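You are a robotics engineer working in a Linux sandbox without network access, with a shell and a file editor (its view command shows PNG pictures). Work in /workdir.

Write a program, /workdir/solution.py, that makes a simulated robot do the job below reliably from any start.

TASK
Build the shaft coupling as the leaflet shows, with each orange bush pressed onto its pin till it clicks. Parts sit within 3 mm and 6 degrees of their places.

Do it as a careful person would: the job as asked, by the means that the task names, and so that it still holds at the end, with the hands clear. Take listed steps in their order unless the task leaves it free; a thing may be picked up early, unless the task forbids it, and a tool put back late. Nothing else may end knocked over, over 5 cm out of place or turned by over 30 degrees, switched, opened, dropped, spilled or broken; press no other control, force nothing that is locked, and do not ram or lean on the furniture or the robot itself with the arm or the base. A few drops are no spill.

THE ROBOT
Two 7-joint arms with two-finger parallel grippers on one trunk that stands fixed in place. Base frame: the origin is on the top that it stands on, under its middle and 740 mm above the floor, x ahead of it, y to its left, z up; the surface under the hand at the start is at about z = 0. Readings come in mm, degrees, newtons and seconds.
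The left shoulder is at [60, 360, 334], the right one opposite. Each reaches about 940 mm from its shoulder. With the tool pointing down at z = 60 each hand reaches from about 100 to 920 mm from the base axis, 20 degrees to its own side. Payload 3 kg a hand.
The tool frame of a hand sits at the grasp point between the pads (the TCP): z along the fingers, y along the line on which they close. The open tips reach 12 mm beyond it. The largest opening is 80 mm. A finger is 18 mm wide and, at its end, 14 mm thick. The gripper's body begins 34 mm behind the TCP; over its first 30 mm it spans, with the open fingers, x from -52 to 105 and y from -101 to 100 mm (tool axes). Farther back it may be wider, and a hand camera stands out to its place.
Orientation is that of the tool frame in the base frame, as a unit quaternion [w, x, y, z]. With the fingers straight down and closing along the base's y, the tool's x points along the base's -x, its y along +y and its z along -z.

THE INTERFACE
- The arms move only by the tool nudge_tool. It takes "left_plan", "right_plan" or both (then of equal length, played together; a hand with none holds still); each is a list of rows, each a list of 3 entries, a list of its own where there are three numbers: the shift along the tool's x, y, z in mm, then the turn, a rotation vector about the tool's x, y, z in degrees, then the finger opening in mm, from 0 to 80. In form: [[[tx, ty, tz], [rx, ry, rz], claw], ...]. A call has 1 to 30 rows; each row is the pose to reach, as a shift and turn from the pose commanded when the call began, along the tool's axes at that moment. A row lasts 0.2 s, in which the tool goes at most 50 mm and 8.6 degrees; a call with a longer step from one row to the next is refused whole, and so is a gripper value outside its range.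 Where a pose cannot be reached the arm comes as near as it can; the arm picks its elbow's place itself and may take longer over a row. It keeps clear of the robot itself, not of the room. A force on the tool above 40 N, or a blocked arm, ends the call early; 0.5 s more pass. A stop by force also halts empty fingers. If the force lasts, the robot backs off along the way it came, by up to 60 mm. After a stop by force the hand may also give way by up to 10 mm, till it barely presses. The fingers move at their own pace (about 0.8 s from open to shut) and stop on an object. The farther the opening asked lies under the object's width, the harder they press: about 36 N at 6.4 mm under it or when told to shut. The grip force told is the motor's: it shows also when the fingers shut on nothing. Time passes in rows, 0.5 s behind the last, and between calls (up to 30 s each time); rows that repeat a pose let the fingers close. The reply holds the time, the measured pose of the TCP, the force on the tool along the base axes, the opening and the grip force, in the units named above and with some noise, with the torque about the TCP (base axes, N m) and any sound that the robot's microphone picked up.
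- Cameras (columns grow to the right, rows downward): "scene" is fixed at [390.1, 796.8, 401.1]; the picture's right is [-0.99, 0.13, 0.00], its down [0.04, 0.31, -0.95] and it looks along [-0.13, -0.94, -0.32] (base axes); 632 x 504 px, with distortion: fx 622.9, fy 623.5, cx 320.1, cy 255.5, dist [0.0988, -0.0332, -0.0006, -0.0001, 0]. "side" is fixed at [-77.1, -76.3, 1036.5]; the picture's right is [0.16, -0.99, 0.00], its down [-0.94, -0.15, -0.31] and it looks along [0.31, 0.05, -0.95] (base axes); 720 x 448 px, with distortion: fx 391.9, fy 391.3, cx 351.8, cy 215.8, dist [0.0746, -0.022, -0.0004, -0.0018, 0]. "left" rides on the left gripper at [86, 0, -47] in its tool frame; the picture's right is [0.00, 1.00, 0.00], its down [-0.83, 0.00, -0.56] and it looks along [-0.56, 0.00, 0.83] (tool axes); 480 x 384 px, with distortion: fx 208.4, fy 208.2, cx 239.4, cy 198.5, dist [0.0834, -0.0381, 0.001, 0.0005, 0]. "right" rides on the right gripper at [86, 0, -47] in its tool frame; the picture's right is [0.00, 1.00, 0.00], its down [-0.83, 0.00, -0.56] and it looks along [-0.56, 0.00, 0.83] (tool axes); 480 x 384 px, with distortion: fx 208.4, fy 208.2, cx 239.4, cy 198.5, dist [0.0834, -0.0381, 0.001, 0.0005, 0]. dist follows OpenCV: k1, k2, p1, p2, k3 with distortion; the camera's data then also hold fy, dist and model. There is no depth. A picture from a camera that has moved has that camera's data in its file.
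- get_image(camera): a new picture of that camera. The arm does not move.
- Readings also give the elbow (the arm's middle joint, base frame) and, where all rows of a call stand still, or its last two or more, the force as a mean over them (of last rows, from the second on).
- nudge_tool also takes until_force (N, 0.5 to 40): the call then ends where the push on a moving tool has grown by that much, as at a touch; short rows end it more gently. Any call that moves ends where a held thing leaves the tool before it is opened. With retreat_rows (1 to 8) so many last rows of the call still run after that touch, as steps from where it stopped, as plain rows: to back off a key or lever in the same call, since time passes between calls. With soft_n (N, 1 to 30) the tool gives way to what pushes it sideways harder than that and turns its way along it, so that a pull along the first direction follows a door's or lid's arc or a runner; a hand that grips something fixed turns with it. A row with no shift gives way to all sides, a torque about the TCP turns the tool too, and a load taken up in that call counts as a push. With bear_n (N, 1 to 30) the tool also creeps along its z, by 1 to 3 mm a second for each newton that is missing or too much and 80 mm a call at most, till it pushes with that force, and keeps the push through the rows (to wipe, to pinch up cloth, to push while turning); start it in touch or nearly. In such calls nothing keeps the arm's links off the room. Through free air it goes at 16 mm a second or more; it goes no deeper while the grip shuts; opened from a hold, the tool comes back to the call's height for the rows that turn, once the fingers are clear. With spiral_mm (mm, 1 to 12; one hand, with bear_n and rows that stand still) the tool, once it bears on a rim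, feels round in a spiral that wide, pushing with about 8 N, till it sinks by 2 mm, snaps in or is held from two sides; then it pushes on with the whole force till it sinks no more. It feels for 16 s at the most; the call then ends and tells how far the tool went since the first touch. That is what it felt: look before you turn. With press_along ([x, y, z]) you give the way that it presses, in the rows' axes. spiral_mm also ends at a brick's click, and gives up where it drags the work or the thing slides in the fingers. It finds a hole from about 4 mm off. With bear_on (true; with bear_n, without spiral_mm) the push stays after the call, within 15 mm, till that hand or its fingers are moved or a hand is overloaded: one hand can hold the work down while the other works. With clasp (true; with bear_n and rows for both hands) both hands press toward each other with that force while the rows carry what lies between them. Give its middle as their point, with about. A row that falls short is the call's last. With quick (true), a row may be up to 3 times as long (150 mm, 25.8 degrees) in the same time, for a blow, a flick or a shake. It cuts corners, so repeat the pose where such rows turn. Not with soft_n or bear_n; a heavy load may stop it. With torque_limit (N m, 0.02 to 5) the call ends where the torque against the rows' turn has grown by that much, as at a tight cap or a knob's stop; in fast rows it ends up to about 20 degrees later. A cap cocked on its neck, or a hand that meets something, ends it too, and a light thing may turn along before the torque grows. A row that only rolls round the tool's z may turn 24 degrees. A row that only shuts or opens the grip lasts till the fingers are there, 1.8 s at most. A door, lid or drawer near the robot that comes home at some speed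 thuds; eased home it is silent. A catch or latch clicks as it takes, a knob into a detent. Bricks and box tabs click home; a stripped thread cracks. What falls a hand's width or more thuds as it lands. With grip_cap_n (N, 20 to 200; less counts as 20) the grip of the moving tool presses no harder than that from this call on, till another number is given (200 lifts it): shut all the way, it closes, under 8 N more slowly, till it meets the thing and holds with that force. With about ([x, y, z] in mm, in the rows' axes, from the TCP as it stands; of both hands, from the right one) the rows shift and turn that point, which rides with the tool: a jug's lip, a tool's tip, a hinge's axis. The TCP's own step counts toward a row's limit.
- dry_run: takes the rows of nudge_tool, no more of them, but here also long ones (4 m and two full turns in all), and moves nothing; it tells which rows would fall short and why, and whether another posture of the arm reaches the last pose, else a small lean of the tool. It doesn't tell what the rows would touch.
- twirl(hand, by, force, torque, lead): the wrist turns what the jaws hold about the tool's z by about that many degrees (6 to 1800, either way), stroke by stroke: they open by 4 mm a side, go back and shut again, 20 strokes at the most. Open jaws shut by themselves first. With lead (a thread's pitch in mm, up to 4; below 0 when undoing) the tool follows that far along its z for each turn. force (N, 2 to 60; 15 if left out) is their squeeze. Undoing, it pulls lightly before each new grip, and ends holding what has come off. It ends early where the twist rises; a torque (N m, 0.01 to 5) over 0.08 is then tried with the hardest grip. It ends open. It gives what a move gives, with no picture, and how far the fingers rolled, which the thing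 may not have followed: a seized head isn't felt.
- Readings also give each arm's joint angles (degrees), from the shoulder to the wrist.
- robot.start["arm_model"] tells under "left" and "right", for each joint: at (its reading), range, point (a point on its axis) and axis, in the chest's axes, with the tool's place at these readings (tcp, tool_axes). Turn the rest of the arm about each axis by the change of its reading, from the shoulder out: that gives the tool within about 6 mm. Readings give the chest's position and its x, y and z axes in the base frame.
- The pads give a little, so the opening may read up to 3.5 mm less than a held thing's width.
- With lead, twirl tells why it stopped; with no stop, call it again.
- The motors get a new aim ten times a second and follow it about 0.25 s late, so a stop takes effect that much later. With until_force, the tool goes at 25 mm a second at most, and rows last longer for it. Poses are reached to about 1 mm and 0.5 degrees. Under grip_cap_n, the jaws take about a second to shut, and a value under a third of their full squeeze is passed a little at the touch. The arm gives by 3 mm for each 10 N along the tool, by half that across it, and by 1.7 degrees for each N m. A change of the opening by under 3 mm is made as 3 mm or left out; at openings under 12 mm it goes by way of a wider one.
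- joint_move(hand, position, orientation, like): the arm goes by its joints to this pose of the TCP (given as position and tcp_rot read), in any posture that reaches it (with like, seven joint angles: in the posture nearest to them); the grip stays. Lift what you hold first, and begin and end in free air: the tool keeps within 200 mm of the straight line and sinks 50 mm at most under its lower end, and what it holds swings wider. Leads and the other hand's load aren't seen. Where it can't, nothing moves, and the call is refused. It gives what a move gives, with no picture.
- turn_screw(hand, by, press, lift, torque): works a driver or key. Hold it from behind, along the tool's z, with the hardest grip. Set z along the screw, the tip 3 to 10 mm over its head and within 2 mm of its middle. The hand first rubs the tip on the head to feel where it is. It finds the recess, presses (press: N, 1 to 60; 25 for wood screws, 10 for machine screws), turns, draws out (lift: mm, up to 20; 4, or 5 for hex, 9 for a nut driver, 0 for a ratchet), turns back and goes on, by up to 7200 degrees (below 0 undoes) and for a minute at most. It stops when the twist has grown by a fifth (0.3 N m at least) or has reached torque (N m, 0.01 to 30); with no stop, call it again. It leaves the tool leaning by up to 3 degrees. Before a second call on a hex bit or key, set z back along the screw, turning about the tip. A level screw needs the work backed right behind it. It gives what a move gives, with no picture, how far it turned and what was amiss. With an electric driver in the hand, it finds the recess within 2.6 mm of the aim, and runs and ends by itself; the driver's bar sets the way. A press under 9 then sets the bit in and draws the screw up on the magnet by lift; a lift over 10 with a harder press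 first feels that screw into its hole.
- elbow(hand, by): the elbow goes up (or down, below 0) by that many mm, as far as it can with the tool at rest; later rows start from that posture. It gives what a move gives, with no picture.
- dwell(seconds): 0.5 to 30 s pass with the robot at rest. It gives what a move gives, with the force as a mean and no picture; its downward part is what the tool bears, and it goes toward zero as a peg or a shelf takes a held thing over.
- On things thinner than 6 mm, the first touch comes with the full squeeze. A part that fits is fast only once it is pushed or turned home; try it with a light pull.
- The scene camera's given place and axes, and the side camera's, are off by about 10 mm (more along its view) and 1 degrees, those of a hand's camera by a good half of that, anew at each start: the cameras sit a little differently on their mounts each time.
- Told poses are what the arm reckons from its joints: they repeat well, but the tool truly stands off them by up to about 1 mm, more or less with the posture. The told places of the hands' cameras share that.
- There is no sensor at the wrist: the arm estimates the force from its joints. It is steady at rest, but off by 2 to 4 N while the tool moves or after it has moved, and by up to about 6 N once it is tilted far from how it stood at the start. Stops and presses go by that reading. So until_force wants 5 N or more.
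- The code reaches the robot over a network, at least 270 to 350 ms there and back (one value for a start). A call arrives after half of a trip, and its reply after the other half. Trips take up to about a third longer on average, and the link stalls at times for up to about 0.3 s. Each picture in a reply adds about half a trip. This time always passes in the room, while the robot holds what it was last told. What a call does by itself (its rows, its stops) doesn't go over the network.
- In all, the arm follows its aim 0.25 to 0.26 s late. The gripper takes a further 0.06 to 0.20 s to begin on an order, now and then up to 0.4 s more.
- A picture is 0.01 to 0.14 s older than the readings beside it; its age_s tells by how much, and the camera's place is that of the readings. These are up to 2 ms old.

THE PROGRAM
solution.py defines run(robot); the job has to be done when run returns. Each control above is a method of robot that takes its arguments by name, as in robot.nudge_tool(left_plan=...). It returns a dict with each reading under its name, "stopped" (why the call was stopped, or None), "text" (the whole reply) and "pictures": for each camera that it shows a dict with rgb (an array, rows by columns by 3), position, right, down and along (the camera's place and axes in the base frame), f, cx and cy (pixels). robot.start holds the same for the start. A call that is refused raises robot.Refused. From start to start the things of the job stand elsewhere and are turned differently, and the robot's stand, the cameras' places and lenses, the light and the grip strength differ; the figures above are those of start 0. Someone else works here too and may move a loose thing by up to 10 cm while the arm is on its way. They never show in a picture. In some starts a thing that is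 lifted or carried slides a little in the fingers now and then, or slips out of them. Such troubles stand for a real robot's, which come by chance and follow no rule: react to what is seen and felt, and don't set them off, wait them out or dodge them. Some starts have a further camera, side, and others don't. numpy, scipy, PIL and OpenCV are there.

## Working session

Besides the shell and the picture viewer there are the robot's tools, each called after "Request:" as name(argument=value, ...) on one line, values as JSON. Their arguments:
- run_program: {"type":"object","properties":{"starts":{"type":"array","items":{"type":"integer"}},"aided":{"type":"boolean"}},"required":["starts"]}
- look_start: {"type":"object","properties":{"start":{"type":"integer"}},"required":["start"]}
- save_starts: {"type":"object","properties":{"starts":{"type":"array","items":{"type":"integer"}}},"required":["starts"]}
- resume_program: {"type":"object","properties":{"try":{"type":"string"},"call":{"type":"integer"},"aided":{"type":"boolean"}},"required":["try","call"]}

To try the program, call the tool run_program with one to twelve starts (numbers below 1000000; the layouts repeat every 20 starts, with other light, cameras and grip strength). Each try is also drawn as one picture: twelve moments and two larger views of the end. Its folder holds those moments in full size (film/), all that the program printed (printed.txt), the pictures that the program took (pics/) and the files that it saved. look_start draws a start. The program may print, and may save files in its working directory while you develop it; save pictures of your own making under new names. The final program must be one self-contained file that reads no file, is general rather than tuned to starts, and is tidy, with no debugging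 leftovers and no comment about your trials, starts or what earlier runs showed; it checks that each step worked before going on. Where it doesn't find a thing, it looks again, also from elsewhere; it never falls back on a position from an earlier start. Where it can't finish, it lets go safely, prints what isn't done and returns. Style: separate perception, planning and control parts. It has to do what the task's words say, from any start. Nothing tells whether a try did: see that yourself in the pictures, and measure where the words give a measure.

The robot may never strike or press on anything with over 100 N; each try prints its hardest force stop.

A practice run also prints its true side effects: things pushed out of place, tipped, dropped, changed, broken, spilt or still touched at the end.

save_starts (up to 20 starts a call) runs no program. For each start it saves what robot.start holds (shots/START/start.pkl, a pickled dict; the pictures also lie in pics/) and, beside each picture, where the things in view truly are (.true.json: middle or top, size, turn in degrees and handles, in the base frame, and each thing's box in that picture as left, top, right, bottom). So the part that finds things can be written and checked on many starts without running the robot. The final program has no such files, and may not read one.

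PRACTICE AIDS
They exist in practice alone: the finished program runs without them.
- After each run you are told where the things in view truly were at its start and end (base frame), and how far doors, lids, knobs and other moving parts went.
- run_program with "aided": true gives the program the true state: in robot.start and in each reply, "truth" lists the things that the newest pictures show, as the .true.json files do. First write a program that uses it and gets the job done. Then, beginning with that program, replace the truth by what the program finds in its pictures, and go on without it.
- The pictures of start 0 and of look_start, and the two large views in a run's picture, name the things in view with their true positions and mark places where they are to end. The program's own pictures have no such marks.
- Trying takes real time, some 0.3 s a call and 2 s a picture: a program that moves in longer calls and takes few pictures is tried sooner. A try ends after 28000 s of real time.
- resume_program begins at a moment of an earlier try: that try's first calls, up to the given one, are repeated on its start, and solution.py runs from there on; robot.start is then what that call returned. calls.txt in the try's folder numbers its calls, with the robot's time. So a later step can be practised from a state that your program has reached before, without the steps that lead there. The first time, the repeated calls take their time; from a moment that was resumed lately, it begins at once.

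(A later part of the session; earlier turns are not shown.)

```bash
cd /workdir && cat src/20_view* src/21_fit* src/22_find*
```

```text
# =============================================================================
# Perception
# =============================================================================


def ramp(value, low, high):
    """0 at low, 1 at high, linear between."""
    return np.clip((value - low) / (high - low), 0, 1)


def against_mat(rgb):
    """The picture divided by the mat's local colour, which takes out light and colour cast."""
    picture = rgb.astype(np.float32) + 4
    small = cv2.resize(picture, None, fx=0.125, fy=0.125, interpolation=cv2.INTER_AREA)
    tint = np.log(small[..., ::2] / small[..., 1:2])
    green = (tint[..., 0] < -0.12) & (tint[..., 1] < 0.2) & (tint[..., 1] < -0.6 * tint[..., 0])
    if green.sum() < 20:
        green[:] = True
    usual = np.median(tint[green], 0)
    weight = (np.abs(tint - usual).max(-1) < 0.1) & green
    weight = (weight if weight.sum() >= 20 else green).astype(np.float32)
    overall = (small * weight[..., None]).sum((0, 1)) / weight.sum()
    total = cv2.GaussianBlur(small * weight[..., None], (0, 0), 4) + 0.01 * overall
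    mat = total / (cv2.GaussianBlur(weight, (0, 0), 4)[..., None] + 0.01)
    return picture / cv2.resize(mat, rgb.shape[1::-1], interpolation=cv2.INTER_LINEAR)


def colour_maps(rgb):
    """Per material, how surely each pixel shows it (0 to 1), and a channel that has its edges."""
    relative = against_mat(rgb)
    r, g, b = cv2.split(cv2.GaussianBlur(relative, (0, 0), 0.7))
    red, blue = np.log((r + 0.08) / (g + 0.08)), np.log((b + 0.08) / (g + 0.08))
    strength, hue = np.hypot(red, blue), np.degrees(np.arctan2(-blue, red))
    plain = ramp(blue, 0.3, 0.2) * ramp(blue, -0.4, -0.25) * ramp(red, 0.65, 0.5)
    evidence = {
        "mat": ramp(np.abs(red), 0.2, 0.12) * ramp(np.abs(blue), 0.2, 0.12) * ramp(g, 0.45, 0.6),
        "dark": ramp(g - 1.1 * np.clip(red, 0, 0.3), 0.66, 0.48) * plain,
        "orange": ramp(strength, 0.5, 0.68) * ramp(np.abs(hue - 22), 21, 15),
        "brass": ramp(strength, 0.4, 0.58) * ramp(np.abs(hue - 62), 23, 17),
        "steel": ramp(r, 1.05, 1.35) * ramp(red, 0.1, 0.2) * plain,
    }
    r, g, b = cv2.split(relative)
    edges = {"dark": 0.3 * r - g - 0.3 * b, "orange": 0.4 * (r - g) - 0.8 * b,
             "brass": 0.2 * (r + g) - 1.1 * b, "steel": 0.5 * r}
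    return evidence, edges


def finger_solids(place, rot, opening):
    """The two fingers, each as a tip and a widening root."""
    solids = []
    for side in (-1, 1):
        inner = opening / 2
        for (z0, y0, x0), (z1, y1, x1) in (((12, 14, 9), (-7, 16, 9.5)), ((-7, 16, 9.5), (-40, 35, 12))):
            planes = [([0, inner, z0], [0, -1, 0]), ([0, 0, z0], [0, 0, 1]), ([0, 0, z1], [0, 0, -1]),
                      ([0, inner + y0, z0], [0, z0 - z1, y1 - y0]),
                      ([x0, 0, z0], [z0 - z1, 0, x1 - x0]), ([-x0, 0, z0], [z1 - z0, 0, x1 - x0])]
            axes = rot * [1, side, 1]
            solids.append(Convex([(place + axes @ p, axes @ n) for p, n in planes],
                                 place + axes @ [0, inner + y1 / 2, (z0 + z1) / 2], 28))
    return solids


class Mount:
    """Where a hand's camera sits in the tool frame: first as told, then as measured."""

    def __init__(self, picture, place, rot):
        self.told = rot.T @ picture_axes(picture)
        self.turn = self.told.copy()
        self.offset = rot.T @ (np.asarray(picture["position"]) - place)


def picture_axes(picture):
    axes = np.stack([picture["right"], picture["down"], picture["along"]], 1)
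    return Rotation.from_matrix(axes).as_matrix()


class View:
    """One picture of a hand camera, with the pose it was taken from."""

    def __init__(self, picture, mount, place, opening):
        self.mount, self.place = mount, np.asarray(place, float)
        self.rot = picture_axes(picture) @ mount.told.T
        self.in_the_way = finger_solids(self.place, self.rot, opening)
        self.focal = np.array([picture["f"], picture.get("fy", picture["f"])])
        self.middle = np.array([picture["cx"], picture["cy"]])
        self.lens = picture.get("dist", np.zeros(5))
        self.size = np.array(picture["rgb"].shape[1::-1])
        self.evidence, self.edges = colour_maps(picture["rgb"])

    @property
    def eye(self):
        return self.place + self.rot @ self.mount.offset

    @property
    def axes(self):
        return self.rot @ self.mount.turn

    def distort(self, flat):
        k1, k2, p1, p2, k3 = self.lens
        x, y = flat[..., 0], flat[..., 1]
        square = np.minimum(x * x + y * y, 2.4)
        gain = 1 + square * (k1 + square * (k2 + square * k3))
        return np.stack([x * gain + 2 * p1 * x * y + p2 * (square + 2 * x * x),
                         y * gain + 2 * p2 * x * y + p1 * (square + 2 * y * y)], -1)

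    def project(self, points):
        local = (points - self.eye) @ self.axes
        flat = np.clip(local[..., :2] / np.maximum(local[..., 2:], 1e-3), -5, 5)
        return self.distort(flat) * self.focal + self.middle

    def on_plane(self, pixels, height):
        """The points at a height that the pixels look at."""
        wanted = (pixels - self.middle) / self.focal
        flat = wanted
        for _ in range(6):
            flat = flat + wanted - self.distort(flat)
        rays = np.concatenate([flat, np.ones_like(flat[..., :1])], -1) @ self.axes.T
        return self.eye + rays * (height - self.eye[2]) / np.minimum(rays[..., 2:], -0.02)

    def in_frame(self, pixels, border=3):
        return np.all((pixels > border) & (pixels < self.size - 1 - border), -1)

    def sees(self, points, solids=(), margin=1.5):
        """Which points are in the picture and behind neither the hand nor the solids."""
        seen = self.in_frame(self.project(points))
        seen[seen] = ~shadowed(self.in_the_way + list(solids), self.eye, points[seen], margin)
        return seen

    def blind_to(self, material, solids):
        """The same view, without a material's evidence where the hand or the solids account for it."""
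        evidence, view = self.evidence[material].copy(), copy(self)
        pixels = np.argwhere(evidence > 0)[:, ::-1]
        known = pixels[shadowed(self.in_the_way + solids, self.eye, self.on_plane(pixels, 0), 2.5)]
        evidence[known[:, 1], known[:, 0]] = 0
        view.evidence = {**self.evidence, material: evidence}
        return view

    @staticmethod
    def sample(channel, pixels):
        return ndimage.map_coordinates(channel, [pixels[..., 1], pixels[..., 0]], order=1, mode="nearest")

def silhouette(part, eye, grow=0.0):
    """Points of a part's outline as seen from the eye, with their tangents and outward normals."""
    shape = part.shape
    shown = []
    for radius, low, high in shape.sections[-1:] if part.kind == "bar" else shape.sections:
        inner = max(low, shape.bevel), min(high, shape.height - shape.bevel)
        shown.append((radius + grow, inner[0] - grow, inner[1] + grow))
        if inner != (low, high) and grow == 0:
            shown.append((radius - shape.bevel, low, high))
    eye_local = (eye - part.place) @ part.rot
    out = []
    for radius, low, high in shown:
        radial = heading(np.linspace(0, 2 * np.pi, int(16 + 1.2 * radius), endpoint=False))
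        facing = radial @ eye_local > radius
        for height, sign in ((low, -1), (high, 1)):
            rim = radial[facing != (sign * (eye_local[2] - height) > 0)]
            out.append([radius * rim + height * UP, np.cross(UP, rim), rim + sign * UP])
        if np.hypot(*eye_local[:2]) > radius:
            grazing = np.arccos(radius / np.hypot(*eye_local[:2])) * np.array([-1, 1])
            sides = heading(np.arctan2(eye_local[1], eye_local[0]) + grazing)
            heights = np.linspace(low, high, int((high - low) / 3) + 3)[1:-1]
            sides, heights = np.repeat(sides, len(heights), 0), np.tile(heights, 2)[:, None]
            out.append([radius * sides + heights * UP, np.tile(UP, (len(sides), 1)), sides])
    points, tangents, normals = (np.concatenate(column) @ part.rot.T for column in zip(*out))
    points += part.place
    own = [Cylinder(part.along(a), part.along(b), r) for r, a, b in shown]
    keep = ~shadowed(own, eye, points + 0.3 * unit(normals), depth=np.inf)
    return points[keep], tangents[keep], normals[keep]


def face_rims(part, eye, grow=0.0):
    """As silhouette, for the rims on a part's upper faces: of its holes, bore and outside."""
    shape = part.shape
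    circles = [(np.array([0, 0, top]), radius + grow, 1) for radius, _, top in shape.sections]
    if shape.bore:
        circles.append((np.array([0, 0, shape.height]), shape.bore - grow, -1))
    if shape.holes:
        circles += [(centre, shape.holes - grow, -1) for centre in (part.holes() - part.place) @ part.rot]
    out = []
    for centre, radius, sign in circles:
        radial = heading(np.linspace(0, 2 * np.pi, int(14 + radius), endpoint=False))
        out.append([centre + radius * radial, np.cross(UP, radial), sign * radial])
    points, tangents, normals = (np.concatenate(column) @ part.rot.T for column in zip(*out))
    points += part.place
    flange = (points - part.place) @ part.axis < shape.height - 1
    keep = ~(flange & shadowed(part.solids()[1:], eye, points, 1.5))
    return points[keep], tangents[keep], normals[keep]


def outline(part, eye, grow=0.0):
    """The edges by which a part is known. Steel sides mirror the mat, so are left out."""
    return (face_rims if part.shape.material == "steel" else silhouette)(part, eye, grow)


def likeness(part, views, solids):
    """How well a part explains the pictures (1 at best), and how many whole views of it that rests on."""
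    total = weight = 0.0
    for view in views:
        if not view.in_frame(view.project(part.middle), -20):
            continue
        inner, outer = outline(part, view.eye, -2.0)[0], outline(part, view.eye, 3.0)[0]
        seen_in, seen_out = view.sees(inner, solids), view.sees(outer, solids)
        share = min(seen_in.mean(), seen_out.mean())
        if share > 0.25:
            evidence = view.evidence[part.shape.material]
            fill = view.sample(evidence, view.project(inner[seen_in])).mean()
            leak = view.sample(evidence, view.project(outer[seen_out])).mean()
            total += share * (fill - leak)
            weight += share
    return total / max(weight, 1e-9), weight


def edge_misses(part, view, solids, reach):
    """Outline points, how far (px) the picture's edge lies outside each, and its change per mm moved."""
    points, tangents, normals = outline(part, view.eye)
    seen = view.sees(points, solids, 2.5)
    points, tangents, normals = points[seen], tangents[seen], normals[seen]
    pixels = view.project(points)
    slopes = (view.project(points[:, None] + 0.1 * np.eye(3)) - pixels[:, None]) / 0.1
    across = unit(np.einsum("ni,nij->nj", tangents, slopes)[:, ::-1] * [1, -1])
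    gains = np.einsum("nij,nj->ni", slopes, across)
    sign = np.sign((gains * normals).sum(1))[:, None]
    steps = np.arange(-reach - 1.5, reach + 1.6, 0.25)
    profile = view.sample(view.edges[part.shape.material], pixels[:, None] + (sign * across)[:, None] * steps[:, None])
    fall = -4 * ndimage.gaussian_filter1d(profile, 2.5, axis=1, order=1)
    best = 5 + (fall * np.exp(-0.25 * (steps / reach) ** 2))[:, 5:-5].argmax(1)
    before, peak, after = (fall[np.arange(len(best)), best + k] for k in (-1, 0, 1))
    misses = steps[best] + 0.25 * np.clip(0.5 * (before - after) / np.minimum(before - 2 * peak + after, -1e-6), -1, 1)
    found = (peak > 0.05) & (peak >= before) & (peak >= after)
    return points[found], misses[found], (sign * gains)[found]


def robust_step(slopes, misses, sigmas, drift):
    """The change of the unknowns that best removes the misses, given their spreads and drift so far."""
    prior = 1 / np.square(sigmas)
    weights = np.ones(len(misses))
    for scale in (2.0, 1.0, 0.6, 0.45, 0.45):
        weighted = slopes.T * weights
        step = np.linalg.solve(weighted @ slopes + np.diag(prior), weighted @ misses - prior * drift)
        weights = 1 / (1 + ((misses - slopes @ step) / scale) ** 2)
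    return step


def twist_slopes(points, gains, pivot, basis):
    """How the misses change with a shift along, and a turn about, each axis of the basis."""
    return np.hstack([gains @ basis, np.cross(points - pivot, gains) @ basis])


ON_TABLE = (20, 20, 1e-4, 1e-6, 1e-6, 0.5)
RESTING = (20, 20, 0.4, 1e-6, 1e-6, 0.5)
LEVEL = (20, 20, 20, 1e-6, 1e-6, 0.5)
FREE = (20, 20, 20, 0.3, 0.3, 0.3)


def fit_group(parts, views, solids, sigmas=ON_TABLE, reaches=(4, 3, 2), basis=np.eye(3), pivot=None):
    """The parts moved as one onto their edges in the views; sigmas say how freely they shift and turn."""
    views = [view for view in views if view.in_frame(view.project(parts[0].middle), -30)]
    sigmas, drift = np.r_[sigmas, [0.3] * len(parts)], np.zeros(6 + len(parts))
    for reach in reaches if views else ():
        centre = parts[0].middle if pivot is None else pivot
        slopes, misses = [], []
        for index, part in enumerate(parts):
            others = list(solids) + solids_of(other for other in parts if other is not part)
            for view in views:
                points, miss, gains = edge_misses(part, view, others, reach)
                # Blur and shadow thicken each part all round by an unknown amount.
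                thicker = np.tile(np.arange(len(parts)) == index, (len(miss), 1))
                slopes.append(np.c_[twist_slopes(points, gains, centre, basis), thicker])
                misses.append(miss)
        step = robust_step(np.concatenate(slopes), np.concatenate(misses), sigmas, drift)
        parts = [part.moved(basis @ step[:3], rotvec_matrix(basis @ step[3:6]), centre) for part in parts]
        drift[:6] += step[:6]
    return parts


def fit_part(part, *args, **options):
    return fit_group([part], *args, **options)[0]


def fit_held(held, view, solids):
    """A held part (in the tool frame) as a view shows it; it is taken to slide mainly downward."""
    part, drops = held.seen_from(view.place, view.rot), np.arange(-6, 16.0)
    scores = np.array([likeness(part.moved(-drop * UP), [view], solids)[0] for drop in drops])
    drop = drops[scores > scores.max() - 0.06].mean()
    if abs(drop) > 2.8 and scores.max() > max(scores[drops == 0] + 0.2, 0.5):
        part = part.moved(-drop * UP)
    if held.shape.holes:
        part = fit_part(part, [view], solids, (2, 2, 0.03, 0.01, 0.05, 0.1), basis=axis_turn(yaw_of(view.rot), 2), pivot=view.place)
    return part.in_frame_of(view.place, view.rot)


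def calibrate(mount, sightings):
    """Corrects a camera's mount so that all views show the lower half in one place; returns that.

    Each sighting is a view, the lower half as that view alone puts it, and how
    far (mm) the arm's own reckoning of its place may be off against the first view.
    """
    flange = sightings[0][1]
    yaw = yaw_about_z(flange.rot)
    flange = standing(flange.kind, [*flange.place[:2], 0], yaw)
< truncated lines 303-308 >
... []
        for index, (view, _, _) in enumerate(sightings):
            own = slice(12 + 3 * index, 15 + 3 * index)
            seen = flange.moved(drift[own])
            points, miss, gains = edge_misses(seen, view, (), reach) if reach else point_misses(seen.holes(), view, marks[index])
            rows = np.zeros((len(miss), len(sigmas)))
            rows[:, :6] = -twist_slopes(points, gains, view.eye, view.rot)
            rows[:, 6:12] = twist_slopes(points, gains, flange.place, np.eye(3))
            rows[:, own] = gains
            slopes.append(rows)
            misses.append(miss)
        step = robust_step(np.concatenate(slopes), np.concatenate(misses), sigmas, drift)
        mount.offset, mount.turn = mount.offset + step[:3], rotvec_matrix(step[3:6]) @ mount.turn
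        flange = flange.moved(step[6:9], rotvec_matrix(step[9:12]), flange.place)
        drift += step
    return flange


def point_misses(points, view, targets):
    """As edge_misses, for points whose places in the picture are known."""
    pixels = view.project(points)
    slopes = (view.project(points[:, None] + 0.1 * np.eye(3)) - pixels[:, None]) / 0.1
    return np.repeat(points, 2, 0), (targets - pixels).ravel(), slopes.transpose(0, 2, 1).reshape(-1, 3)

# The part of the bench that is searched, as a grid of points 2 mm apart.
CELL = 2.0
BENCH = np.stack(np.meshgrid(np.arange(-40, 720, CELL), np.arange(-620, 620, CELL), [0.0], indexing="ij"), -1)[:, :, 0]


def top_down(view, channel, height):
    """A channel of a view as it falls on the bench grid at a height, and where the view sees that."""
    pixels = view.project(BENCH + height * UP).astype(np.float32)
    coarse = BENCH[::3, ::3] + height * UP
    seen = view.in_frame(pixels[::3, ::3])
    seen[seen] = ~shadowed(view.in_the_way, view.eye, coarse[seen], 6)
    seen = cv2.erode(seen.astype(np.uint8), np.ones((3, 3))).repeat(3, 0).repeat(3, 1)[:len(BENCH), :BENCH.shape[1]]
    return cv2.remap(channel, pixels, None, cv2.INTER_LINEAR), seen > 0


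def match_half(kind, view, solids, floor=0.0):
    """The coupling half that matches one view best, by its bright face with six holes, and its score."""
    shape = SHAPES[kind]
    face, seen = top_down(view, view.evidence["steel"], floor + shape.sections[0][2])
    face = np.where(seen, face, 0.5).astype(np.float32)
    grid = np.stack(np.mgrid[-30:31, -30:31], -1) * CELL
    radius = np.linalg.norm(grid, axis=-1)
    around = (radius > shape.radius + 3) & (radius < shape.radius + 9)
    yaws, scores = np.arange(6) * HOLE_PITCH / 6, []
    for yaw in yaws:
        holes = HOLE_CIRCLE * heading(yaw + np.arange(6) * HOLE_PITCH)[:, :2]
        to_hole = np.linalg.norm(grid[:, :, None] - holes, axis=-1).min(-1) - shape.holes
        metal, hole = (to_hole > 1.5) & (radius > 24) & (radius < shape.radius - 2), to_hole < -1
        scores.append(cv2.filter2D(face, -1, metal / metal.sum() - 0.65 * hole / hole.sum() - 0.35 * around / around.sum()))
    best = np.max(scores, 0)
    peaks = np.argwhere((best == cv2.dilate(best, np.ones((21, 21)))) & (best > 0.45))
    found = []
    for i, j in peaks:
        part = standing(kind, BENCH[i, j] + floor * UP, yaws[np.argmax([score[i, j] for score in scores])])
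        if view.sees(part.holes(), solids).sum() >= 4:
            part = fit_part(part, [view], solids, LEVEL, (6, 4, 3, 2))
            found.append((likeness(part, [view], solids), part))
    return max(((score * min(1, weight / 0.7), part) for (score, weight), part in found),
               key=lambda entry: entry[0], default=(0.0, None))


def mean_map(views, material, height):
    """A material's evidence on the bench grid, averaged over the views; NaN where none sees."""
    total = count = 0.0
    for view in views:
        value, seen = top_down(view, view.evidence[material], height)
        total, count = total + value * seen, count + seen
    return np.where(count > 0, total / np.maximum(count, 1), np.nan)


def patches(mask, width):
    """The grid points of each connected patch of a mask that is at least so wide (mm)."""
    kernel = np.ones((int(width / CELL) | 1,) * 2)
    count, labels = cv2.connectedComponents(cv2.morphologyEx(mask.astype(np.uint8), cv2.MORPH_OPEN, kernel))
    return [BENCH[labels == label] for label in range(1, count)]


def box_around(points, height):
    centre, size, angle = cv2.minAreaRect(points[:, :2].astype(np.float32))
    return Box(centre, np.array(size) + CELL, (0, height), np.radians(angle))


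def covered(solids, height, margin):
    """The cells of the bench grid that lie within the solids, at a height."""
    return clearance(solids, (BENCH + height * UP)[:, :, None]) < margin


def find_leaflet(views, solids):
    """The leaflet's easel as a wedge, from the long straight edge where it hides the mat."""
    width, depth, height = LEAFLET_SIZE
    mat = mean_map(views, "mat", 1)
    hidden = ndimage.binary_opening((mat < 0.3) & ~covered(solids, 5, 10), np.ones((int(0.45 * depth / CELL), 15)))
    before = np.roll(cv2.blur(np.nan_to_num(mat), (1, 9)), 6, 0) > 0.6
    front = BENCH[hidden & ~np.roll(hidden, 1, 0) & before]
    best = front[:0]
    for bearing in np.radians(np.arange(-40, 40.1, 0.5)):
        ahead = front @ heading(bearing)
        counts, bins = np.histogram(ahead, np.arange(0, 1000, 2.0))
        line = front[np.abs(ahead - bins[np.convolve(counts, [1, 1, 1], "same").argmax()] - 1) < 3]
        best = line if len(line) > len(best) else best
    if len(best) * CELL < 0.4 * width:
        return None
    back = unit([1, -np.polyfit(best[:, 1], best[:, 0], 1)[0], 0])
    side = np.cross(UP, back)
    across = best @ side
    across = across[np.abs(across - np.median(across)) < 0.7 * width]
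    if np.ptp(across) > 1.15 * width:
        return None
    half = width / 2 + abs(width - np.ptp(across)) / 2
    foot = back * ((best @ back).mean() - 3) + side * (across.min() + across.max()) / 2
    return Convex([(foot, depth * UP - height * back), (foot + depth * back, back), (height * UP, UP), (foot, -UP),
                   (foot + half * side, side), (foot - half * side, -side)],
                  foot + depth / 2 * back + height / 2 * UP, np.linalg.norm([half, depth / 2, height / 2]))


def top_height(points, views):
    """The height at which the views agree best on the pattern of a pale thing's top."""
    heights, spreads = np.arange(8, 61, 2.0), []
    for height in heights:
        at = points + height * UP
        values = np.array([np.where(v.sees(at), v.sample(v.evidence["steel"], v.project(at)), np.nan) for v in views])
        values = values[:, np.isfinite(values).sum(0) > 1]
        spreads.append(np.nanvar(values, 0).mean() if values.size else 0.0)
    return heights[::-1][np.argmin(spreads[::-1])]


def find_plate(views, flange):
    """The fixture's plate and its bolts, turned so that they cover the least of what shows as mat."""
    near = np.linalg.norm(BENCH - flange.place, axis=-1) < np.hypot(*PLATE_SIZE) / 2
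    points, mat = BENCH[near] + UP, np.nan_to_num(mean_map(views, "mat", PLATE_HEIGHT)[near])
    plate = min((Box(flange.place, PLATE_SIZE, (0, PLATE_HEIGHT), yaw) for yaw in np.radians(np.arange(180))),
                key=lambda box: mat[box.distance(points) < 0].mean())
    corners = [flange.place + plate.rot @ ((plate.half - BOLT_INSET) * [i, j, 0]) for i in (-1, 1) for j in (-1, 1)]
    return [plate] + [Cylinder(corner, corner + BOLT_HEIGHT * UP, 8) for corner in corners]


def find_furniture(views, flange, solids):
    """Boxes around what is fixed to the bench: the pale blocks, their tabs and the fixture's plate."""
    mat = mean_map(views, "mat", 4)
    pale = (mean_map(views, "steel", 4) > 0.45) & (mat < 0.08) & ~covered(solids + flange.solids(), 4, 25)
    pale = ndimage.binary_fill_holes(pale)
    inside = cv2.dilate((mat > 0.5).astype(np.uint8), np.ones((5, 5))) > 0
    inside = ndimage.binary_fill_holes(inside)
    bodies = [p for p in patches(pale & inside, 34) if len(p) * CELL ** 2 < 200 ** 2]
    boxes = [box_around(points, top_height(points[::3], views) + BLOCK_SLACK) for points in bodies]
    boxes += [box_around(points, TAB_HEIGHT) for points in patches(pale & inside & ~covered(boxes, 4, 1), 9)
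              if clearance(boxes, points) < 6]
    return boxes + find_plate(views, flange)


def find_pits(views, boxes):
    """Discs over the holes in the tops of the pale blocks."""
    pits = []
    for box in boxes:
        top = box.top - BLOCK_SLACK
        for points in patches((mean_map(views, "steel", top) < 0.6) & (box.distance(BENCH + box.centre[2] * UP) < -5), 5):
            centre = points.mean(0) + top * UP
            pits.append(Cylinder(centre - UP, centre + UP, CELL * np.sqrt(len(points) / np.pi) + 1.5))
    return pits


def blobs(view, kind, solids):
    """Each patch that has the colour and size of a kind of part and lies outside the solids: its pixels, and the share of mat round it."""
    shape = SHAPES[kind]
    mask = view.blind_to(shape.material, solids).evidence[shape.material] > 0.5
    mask = cv2.morphologyEx(mask.astype(np.uint8), cv2.MORPH_OPEN, np.ones((2, 2)))
    _, labels, stats, _ = cv2.connectedComponentsWithStats(mask)
    for label in np.flatnonzero(stats[1:, cv2.CC_STAT_AREA] > 20) + 1:
        blob = (labels == label).astype(np.uint8)
        pixels = np.argwhere(blob)[:, ::-1].astype(float)
        scale = (view.on_plane(pixels.mean(0), shape.height / 2) - view.eye) @ view.axes[:, 2] / view.focal[0]
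        length = np.ptp(pixels, axis=0).max() * scale
        if len(pixels) * scale ** 2 > shape.radius ** 2 and length < 3 * max(shape.height, shape.radius):
            around = np.argwhere(cv2.dilate(blob, np.ones((25, 25))) > cv2.dilate(blob, np.ones((9, 9))))[:, ::-1]
            around = around[~shadowed(view.in_the_way + solids, view.eye, view.on_plane(around, 0), 2.5)]
            yield pixels, view.evidence["mat"][around[:, 1], around[:, 0]].sum() / max(len(around), 1)


def guesses(kind, view, pixels, floor, spread=(0,)):
    """Poses at rest on a floor in which a part would give a blob: standing first, then lying."""
    shape = SHAPES[kind]
    _, low, high = shape.sections[-1] if kind == "bar" else (0, 0, shape.height)
    centre = view.on_plane(pixels.mean(0), floor + (low + high) / 2)
    yield standing(kind, [*centre[:2], floor])
    if kind == "ring":
        return
    points = view.on_plane(pixels, floor + shape.radius)[:, :2]
    longest = np.linalg.eigh(np.cov(points.T))[1][:, 1]
    for turn in {"pin": [*spread, *np.add(spread, 180)], "bush": (0, 45, 90, 135), "bar": range(0, 360, 30)}[kind]:
        bearing = np.arctan2(longest[1], longest[0]) + np.radians(turn)
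        back = (low + high - shape.height) / 2 * heading(bearing)
        yield lying(kind, np.array([*points.mean(0), floor]) - back, bearing)


def mat_around(part, views, solids):
    """The share of the bench around a part that shows as mat, in the view where it is greatest."""
    ring = part.middle * [1, 1, 0] + (part.shape.height / 2 + 25) * heading(np.arange(24) * np.pi / 12)
    shares = [0.0]
    for view in views:
        seen = view.sees(ring, solids + part.solids())
        if seen.sum() > 5:
            shares.append(view.sample(view.evidence["mat"], view.project(ring[seen])).mean())
    return max(shares)


def rests_on(part, solids):
    """Whether a part touches the solids or the mat without being sunk in them."""
    spheres = part.spheres()
    return clearance(solids + [TABLE], spheres[:, :3]) > -4 and clearance(solids + [TABLE], spheres[:, :3], spheres[:, 3]) < 3


def best_guess(kind, view, pixels, views, solids):
    """The pose on the mat that explains a blob best in all views, with its score."""
    best = (0.0, None)
    for part in guesses(kind, view, pixels, 0.0):
        if likeness(part, [view], solids)[0] > 0.15:
            part = fit_part(fit_part(part, [view], solids, reaches=(5, 3)), views, solids, RESTING)
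            score, weight = likeness(part, views, solids)
            score *= min(1.0, weight / 0.8) * min(1.0, mat_around(part, views, solids) / 0.85)
            if score > best[0] and rests_on(part, solids):
                best = (score, part)
            if best[0] > 0.85:
                break
    return best


def find_parts(kind, views, solids, expected=0):
    """The parts of a kind that the views show on the mat outside the known solids; any beyond those expected must show plainly."""
    if kind == "upper half":
        matches = [match_half(kind, view, solids)[1] for view in views]
        fitted = [fit_part(part, views, solids, RESTING) for part in matches if part is not None]
        scored = [(likeness(part, views, solids)[0], part) for part in fitted]
    else:
        scored, sure = [], []
        for view in views:
            for pixels, mat in list(blobs(view, kind, solids + solids_of(sure))):
                score, part = best_guess(kind, view, pixels, views, solids + solids_of(sure)) if mat > 0.6 else (0.0, None)
                scored.append((score, part))
                if score > 0.8:
                    sure.append(part)
    found = []
    for score, part in sorted(scored, key=lambda entry: -entry[0]):
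        if (score > (0.55 if len(found) < expected else 0.75)
                and all(np.linalg.norm(part.middle - other.middle) > 1.5 * part.shape.radius for other in found)):
            found.append(part)
    return found


def perch_guesses(kind, view, supports):
    """Poses on or beside the supports in which a part would explain what a view shows."""
    if kind == "upper half":
        yield from filter(None, (match_half(kind, view, (), floor)[1] for floor in (0.0, 16.0, 75.0)))
        return
    for pixels, _ in blobs(view, kind, []):
        foot = view.on_plane(pixels.mean(0), 0)
        floors = {0.0} | {support.top for support in supports if shadowed([support], view.eye, foot[None], 4)[0]}
        for floor in floors:
            yield from (part for part in guesses(kind, view, pixels, floor, spread=(0, -30, 30))
                        if clearance(supports, part.middle[None]) < part.shape.height)


def find_perched(kind, views, solids, supports, marks):
    """A list with the part, if any, that rests on or against the supports; the marks are what else may look like it."""
    views = [view.blind_to(SHAPES[kind].material, marks) for view in views]
    best = (0.55, None)
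    for view in views:
        scored = [(likeness(part, views, solids), part) for part in perch_guesses(kind, view, supports)]
        for _, part in sorted(scored, key=lambda entry: -entry[0][0] * entry[0][1])[:4]:
            part = fit_part(fit_part(part, views, solids, LEVEL, (6, 4)), views, solids, FREE)
            score, weight = likeness(part, views, solids)
            if rests_on(part, solids):
                best = max(best, (score * min(1.0, weight / 1.4), part), key=lambda entry: entry[0])
    return [best[1]] if best[1] else []
```

```bash
cd /workdir && cat src/23_scene* src/41_survey*
```

```text
class Scene:
    """What is known of the bench: its furniture, the loose parts and the coupling so far."""

    SEARCH_ORDER = ("upper half", "ring", "bush", "bar", "pin")

    def __init__(self, robot_solids):
        self.robot_solids = robot_solids
        self.leaflet, self.furniture, self.pits = None, [], []
        self.built, self.loose, self.clicks = [], [], []

    @property
    def flange(self):
        return self.built[0]

    def fitted(self, kind):
        return [part for part in self.built if part.kind == kind]

    def things(self, *without):
        """The solids of all that stands on the bench, but for the given parts."""
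        parts = [part for part in self.built + self.loose if part not in without]
        return [self.leaflet] * bool(self.leaflet) + self.furniture + solids_of(parts)

    def solids(self, *without):
        """All that can hide a part or be in the hand's way, but for the given parts."""
        return self.robot_solids + self.things(*without)

    def ceiling(self):
        return max([PARTS_HEIGHT] + [part.heights[1] for part in self.built + self.loose])

    def room(self):
        """What a travelling arm keeps clear of."""
        return [Convex([(self.ceiling() * UP, UP)]), WALL, self.leaflet or LEAFLET_ZONE]

    def to_do(self):
        """How many parts of each kind are still to be fitted, in the order of the leaflet."""
        return {kind: count - len(self.fitted(kind)) for kind, count in STEPS.items() if len(self.fitted(kind)) < count}

    def near(self, place, radius):
        """The loose parts within a radius of a place, the nearest first."""
        distances = {part: np.hypot(*(part.middle - place)[:2]) for part in self.loose}
        return sorted((part for part in self.loose if distances[part] < radius), key=distances.get)

    def missing(self):
        """The kind of each part that the coupling takes and whose place is not known."""
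        return [kind for kind, count in STEPS.items() for _ in range(count - sum(p.kind == kind for p in self.built + self.loose))]

    def strays(self):
        """The loose parts that have come to rest on the coupling."""
        return [part for part in self.near(self.flange.place, 65) if part.heights[1] > self.flange.shape.height + 5]

    def unclicked(self):
        return [bush for bush in self.fitted("bush") if all(np.linalg.norm(bush.place - place) > 15 for place in self.clicks)]

    def furnish(self, views):
        """Finds the leaflet and the fixed things; tells whether the leaflet was seen."""
        self.leaflet = find_leaflet(views, self.robot_solids + self.flange.solids())
        self.furniture, self.loose = [], []
        self.loose = find_parts("upper half", views, self.solids(), 1)[:1]
        self.furniture = find_furniture(views, self.flange, self.solids(self.flange))
        self.pits = find_pits(views, [solid for solid in self.furniture if isinstance(solid, Box) and solid.top > PLATE_HEIGHT])
        return self.leaflet is not None

    def gone(self, part, views):
        """Whether the views show that a loose part is no longer where it was."""
        others = self.solids(part)
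        score, weight = likeness(part, views, others)
        if weight < 0.6 or score > 0.6:
            return False
        found = fit_part(part, views, others)
        return likeness(found, views, others)[0] < 0.5 or np.linalg.norm(found.middle - part.middle) > 5

    def differs(self, view):
        """Whether a part has left, or come to, the bench near the hand."""
        return (any(self.gone(part, [view]) for part in self.near(view.place, 150))
                or any(np.hypot(*(part.middle - view.place)[:2]) < 150
                       for kind in self.to_do() for part in find_parts(kind, [view], self.solids())))

    def update(self, views):
        """Forgets the loose parts that have gone and takes in those that are new."""
        self.loose = [part for part in self.loose if not self.gone(part, views)]
        for kind in self.SEARCH_ORDER:
            if kind in self.to_do():
                self.loose += find_parts(kind, views, self.solids(), self.missing().count(kind))

    def search_perches(self, views):
        """Looks for the missing parts on the furniture and on the coupling's halves."""
        for kind in dict.fromkeys(self.missing()):
            halves = [part for part in self.built + self.loose if part.shape.holes]
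            supports = [solid for solid in self.furniture if isinstance(solid, Box)] + solids_of(halves)
            marks = [solid for solid in self.solids(*halves) if solid not in supports]
            if SHAPES[kind].material == "dark":
                marks += self.pits + [pit for half in halves for pit in half.pits()]
            self.loose += find_perched(kind, views, self.solids(), supports, marks)

    def refine(self, view):
        """Corrects the places of the loose parts under the hand from a close view."""
        for part in self.near(view.place, 110):
            others = self.solids(part)
            found = fit_part(part, [view], others)
            score, weight = likeness(found, [view], others)
            if score > 0.7 and weight > 0.7:
                part.place, part.rot = found.place, found.rot

    def measure_coupling(self, views):
        """Fits the coupling as built so far to close views, in the reckoning of the arm that took them."""
        level = [part.moved(-self.flange.place[2] * UP) for part in self.built]
        found = fit_group(level, views, self.solids(*self.built), (3, 3, 0.5, 1e-6, 1e-6, 0.1), (5, 4, 3, 2))
        for part, measured in zip(self.built, found):
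            part.place, part.rot = measured.place, measured.rot

    def in_seat(self, seat, views):
        """The part as the views show it in a seat, how well it explains them, and how many whole views that rests on."""
        others = self.solids(seat)
        found = fit_part(seat, views, others, (1, 1, 1e-4, 1e-6, 1e-6, 0.03), (3, 2, 2))
        return (found, *likeness(found, views, others))

    def check_seats(self, views):
        """Corrects which seats of the latest steps count as filled, where the views show the coupling."""
        views = [view for view in views if np.hypot(*(view.eye - self.flange.place)[:2]) < 220
                 and view.in_frame(view.project(self.flange.holes())).sum() > 3]
        if not views:
            return
        self.measure_coupling(views)
        for part in self.fitted(self.built[-1].kind) if len(self.built) > 1 else ():
            _, score, weight = self.in_seat(part, views)
            if score < 0.3 and weight > 1.5:
                self.built.remove(part)
        for seat in self.seats(next(iter(self.to_do()))) if self.to_do() else ():
            found, score, weight = self.in_seat(seat, views)
            if seat.kind in self.missing() and score > 0.5 and weight > 0.4:
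                self.built.append(found)

    def seats(self, kind):
        """The poses in which the next part of a kind would be home."""
        flange, height = self.flange, SEATS[kind][0]
        if kind == "pin":
            centres = flange.holes()
        elif kind == "bush":
            centres = [pin.place for pin in self.fitted("pin")]
        else:
            centres = [(self.fitted("upper half") or [flange])[0].place]
        taken = [part.place for part in self.fitted(kind)]
        return [standing(kind, [x, y, flange.place[2] + height], yaw_about_z(flange.rot))
                for x, y, _ in centres if all(np.hypot(x - p[0], y - p[1]) > 10 for p in taken)]

    def measure_seat(self, seat, views):
        """A seat as close views show it: on the coupling, and there on the part that guides the next one."""
        self.measure_coupling(views)
        guides = self.fitted({"bush": "pin", "bar": "upper half"}.get(seat.kind))
        if guides:
            guide = min(guides, key=lambda part: np.linalg.norm(part.place - seat.place))
            guide.place = fit_part(guide, views, self.solids(guide), (1, 1, 1e-4, 1e-6, 1e-6, 0.03), (2, 2)).place
        return min(self.seats(seat.kind), key=lambda other: np.linalg.norm(other.place - seat.place))

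    def free_places(self, kind, near, avoid):
        """Spots of open mat, some way apart, where a part can be put down: the best first."""
        grid = BENCH[110:260:8, 150:470:8].reshape(-1, 3)
        gap = clearance(self.solids(), grid[:, None] + 6 * UP, horizon=110.0) - SHAPES[kind].radius
        cost = np.linalg.norm(grid - near, axis=1) - 5 * gap + 1e3 * (gap < 30)
        for place in avoid:
            cost += 1e3 * (np.hypot(*(grid - place)[:, :2].T) < 140)
        spots = []
        for _ in range(6):
            spots.append(grid[cost.argmin()])
            cost += 1e4 * (np.linalg.norm(grid - spots[-1], axis=1) < 60)
        return spots


class Surveyor:
    """Takes the hands' cameras round the bench and keeps the scene up to date."""

    # Places (x, y, z) and yaws (deg) from which the left hand surveys its side; the right one mirrors them.
    ROUND = ((420, 420, 230, 0), (500, 340, 260, 70), (280, 400, 230, 0), (170, 160, 230, -60),
             (260, 40, 230, -30), (420, 170, 230, 0))
    ROUND_SHIFTS = ((0, 0, 0, 0), (-40, -50, 40, 25), (-20, 50, 20, -25))
    SEARCH_POINTS = [np.array([x, y, 0.0]) for x in (110, 320, 550) for y in (-520, -320, -110, 110, 320, 520)]

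    def __init__(self, rig):
        self.rig, self.scene = rig, rig.scene

    def view_from(self, options, hands=HANDS):
        """A list with the view from the best of the options; empty if none can be reached."""
        if self.rig.go_over(self.rig.choices(options, hands)) is None:
            return []
        self.rig.arm.set_fingers(20.0)
        return [self.rig.arm.look()]

    def survey(self):
        """Finds the lower half, calibrates both cameras on it, and then finds all else."""
        for arm in self.rig.arms.values():
            arm.opening = 20.0
            arm.move(np.array([min(arm.place[0], 520), arm.place[1], max(arm.place[2], 345)]), rest=3)
        hands = sorted(HANDS, key=lambda hand: abs(self.rig.arms[hand].place[1]))
        views = {hand: [] for hand in HANDS}
        for shift in self.ROUND_SHIFTS:
            for hand in hands:
                views[hand] += [view for pose in np.add(self.ROUND, shift) for view in self.view_from(self.poses_about(hand, *pose), [hand])]
            try:
                self.find_lower_half(views, hands[::-1])
            except Setback as setback:
                print(f"Setback: {setback}.")
                self.scene.built = []
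                continue
            if self.scene.furnish(views["left"] + views["right"]):
                self.scene.update(views["left"] + views["right"])
                return
        raise Setback("the lower half and the leaflet could not both be made out")

    def find_lower_half(self, views, hands):
        matches = {hand: [(view, *match_half("lower half", view, self.scene.robot_solids)) for view in views[hand]] for hand in HANDS}
        _, score, flange = max(matches["left"] + matches["right"], key=lambda match: match[1], default=(None, 0, None))
        if score < 0.8:
            raise Setback("the lower half was not found")
        self.scene.built = [standing(flange.kind, [*flange.place[:2], 0], yaw_about_z(flange.rot))]
        for hand in hands:
            self.calibrate(hand, matches[hand])

    @staticmethod
    def poses_about(hand, x, y, z, yaw):
        side = SIDE[hand]
        return [Reach(None, np.array([x, side * y, z + lift]), tool_pose(np.radians(side * yaw + turn), np.radians(-30)),
                      20.0, abs(turn) / 10 + lift / 20, top=z + lift) for turn in (0, -20, 20) for lift in (0.0, 40.0)]

    def calibrate(self, hand, matches):
        """Turns the hand above the lower half, which shows where its camera sits."""
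        flange, arm = self.scene.flange, self.rig.arms[hand]
        over = flange.place + 190 * UP
        views = self.view_from([Reach(None, over, tool_pose(yaw), 20.0, 0.0, top=over[2]) for yaw in np.radians(np.arange(-90, 91, 30))], [hand])
        if not views:
            raise Setback("the lower half is out of reach")
        yaw, wrist = yaw_of(arm.rot), self.rig.motion.posture[hand][6]
        for turn in np.radians([-100, 0, 100]):
            arm.glide(flange.place + 125 * UP, tool_pose(yaw + wrist - turn - SIDE[hand] * np.radians(18)), rest=2)
            views.append(arm.look())
        arm.glide(over)
        close = [(view, *match_half("lower half", view, self.scene.robot_solids)) for view in views[::-1]]
        sightings = [(view, own, 0.05 if view in views[1:] else 0.5) for view, score, own in close + matches
                     if score > 0.8 and np.linalg.norm(own.place - flange.place) < 25]
        if sum(slack < 0.1 for _, _, slack in sightings) < 2:
            raise Setback("the lower half does not show clearly from close by")
        self.scene.built = [calibrate(arm.mount, sightings)]

    def look_around(self, point, sides=3):
        """Looks at a place on the bench from several sides and takes in what has changed there."""
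        start = np.arctan2(-point[1], 300 - point[0]) + self.rig.motion.random.uniform(-0.5, 0.5)
        bearings = start + 2 * np.pi * np.arange(sides) / sides
        views = [view for bearing in bearings for view in self.view_from(view_options(point, bearing, self.scene.solids()))]
        self.scene.check_seats(views)
        self.scene.update(views)
        self.scene.search_perches(views)

    def search(self, near):
        """Looks for the missing parts: at a place, at the coupling, and then ever farther away."""
        farther = sorted(self.SEARCH_POINTS, key=lambda point: np.linalg.norm(point - near))
        for index, point in enumerate([near, self.scene.flange.place] + farther):
            if not self.scene.missing():
                return
            if clearance([self.scene.leaflet], point[None] * [1, 1, 0]) > -20:
                self.look_around(point, 3 if index < 2 else 2)
```

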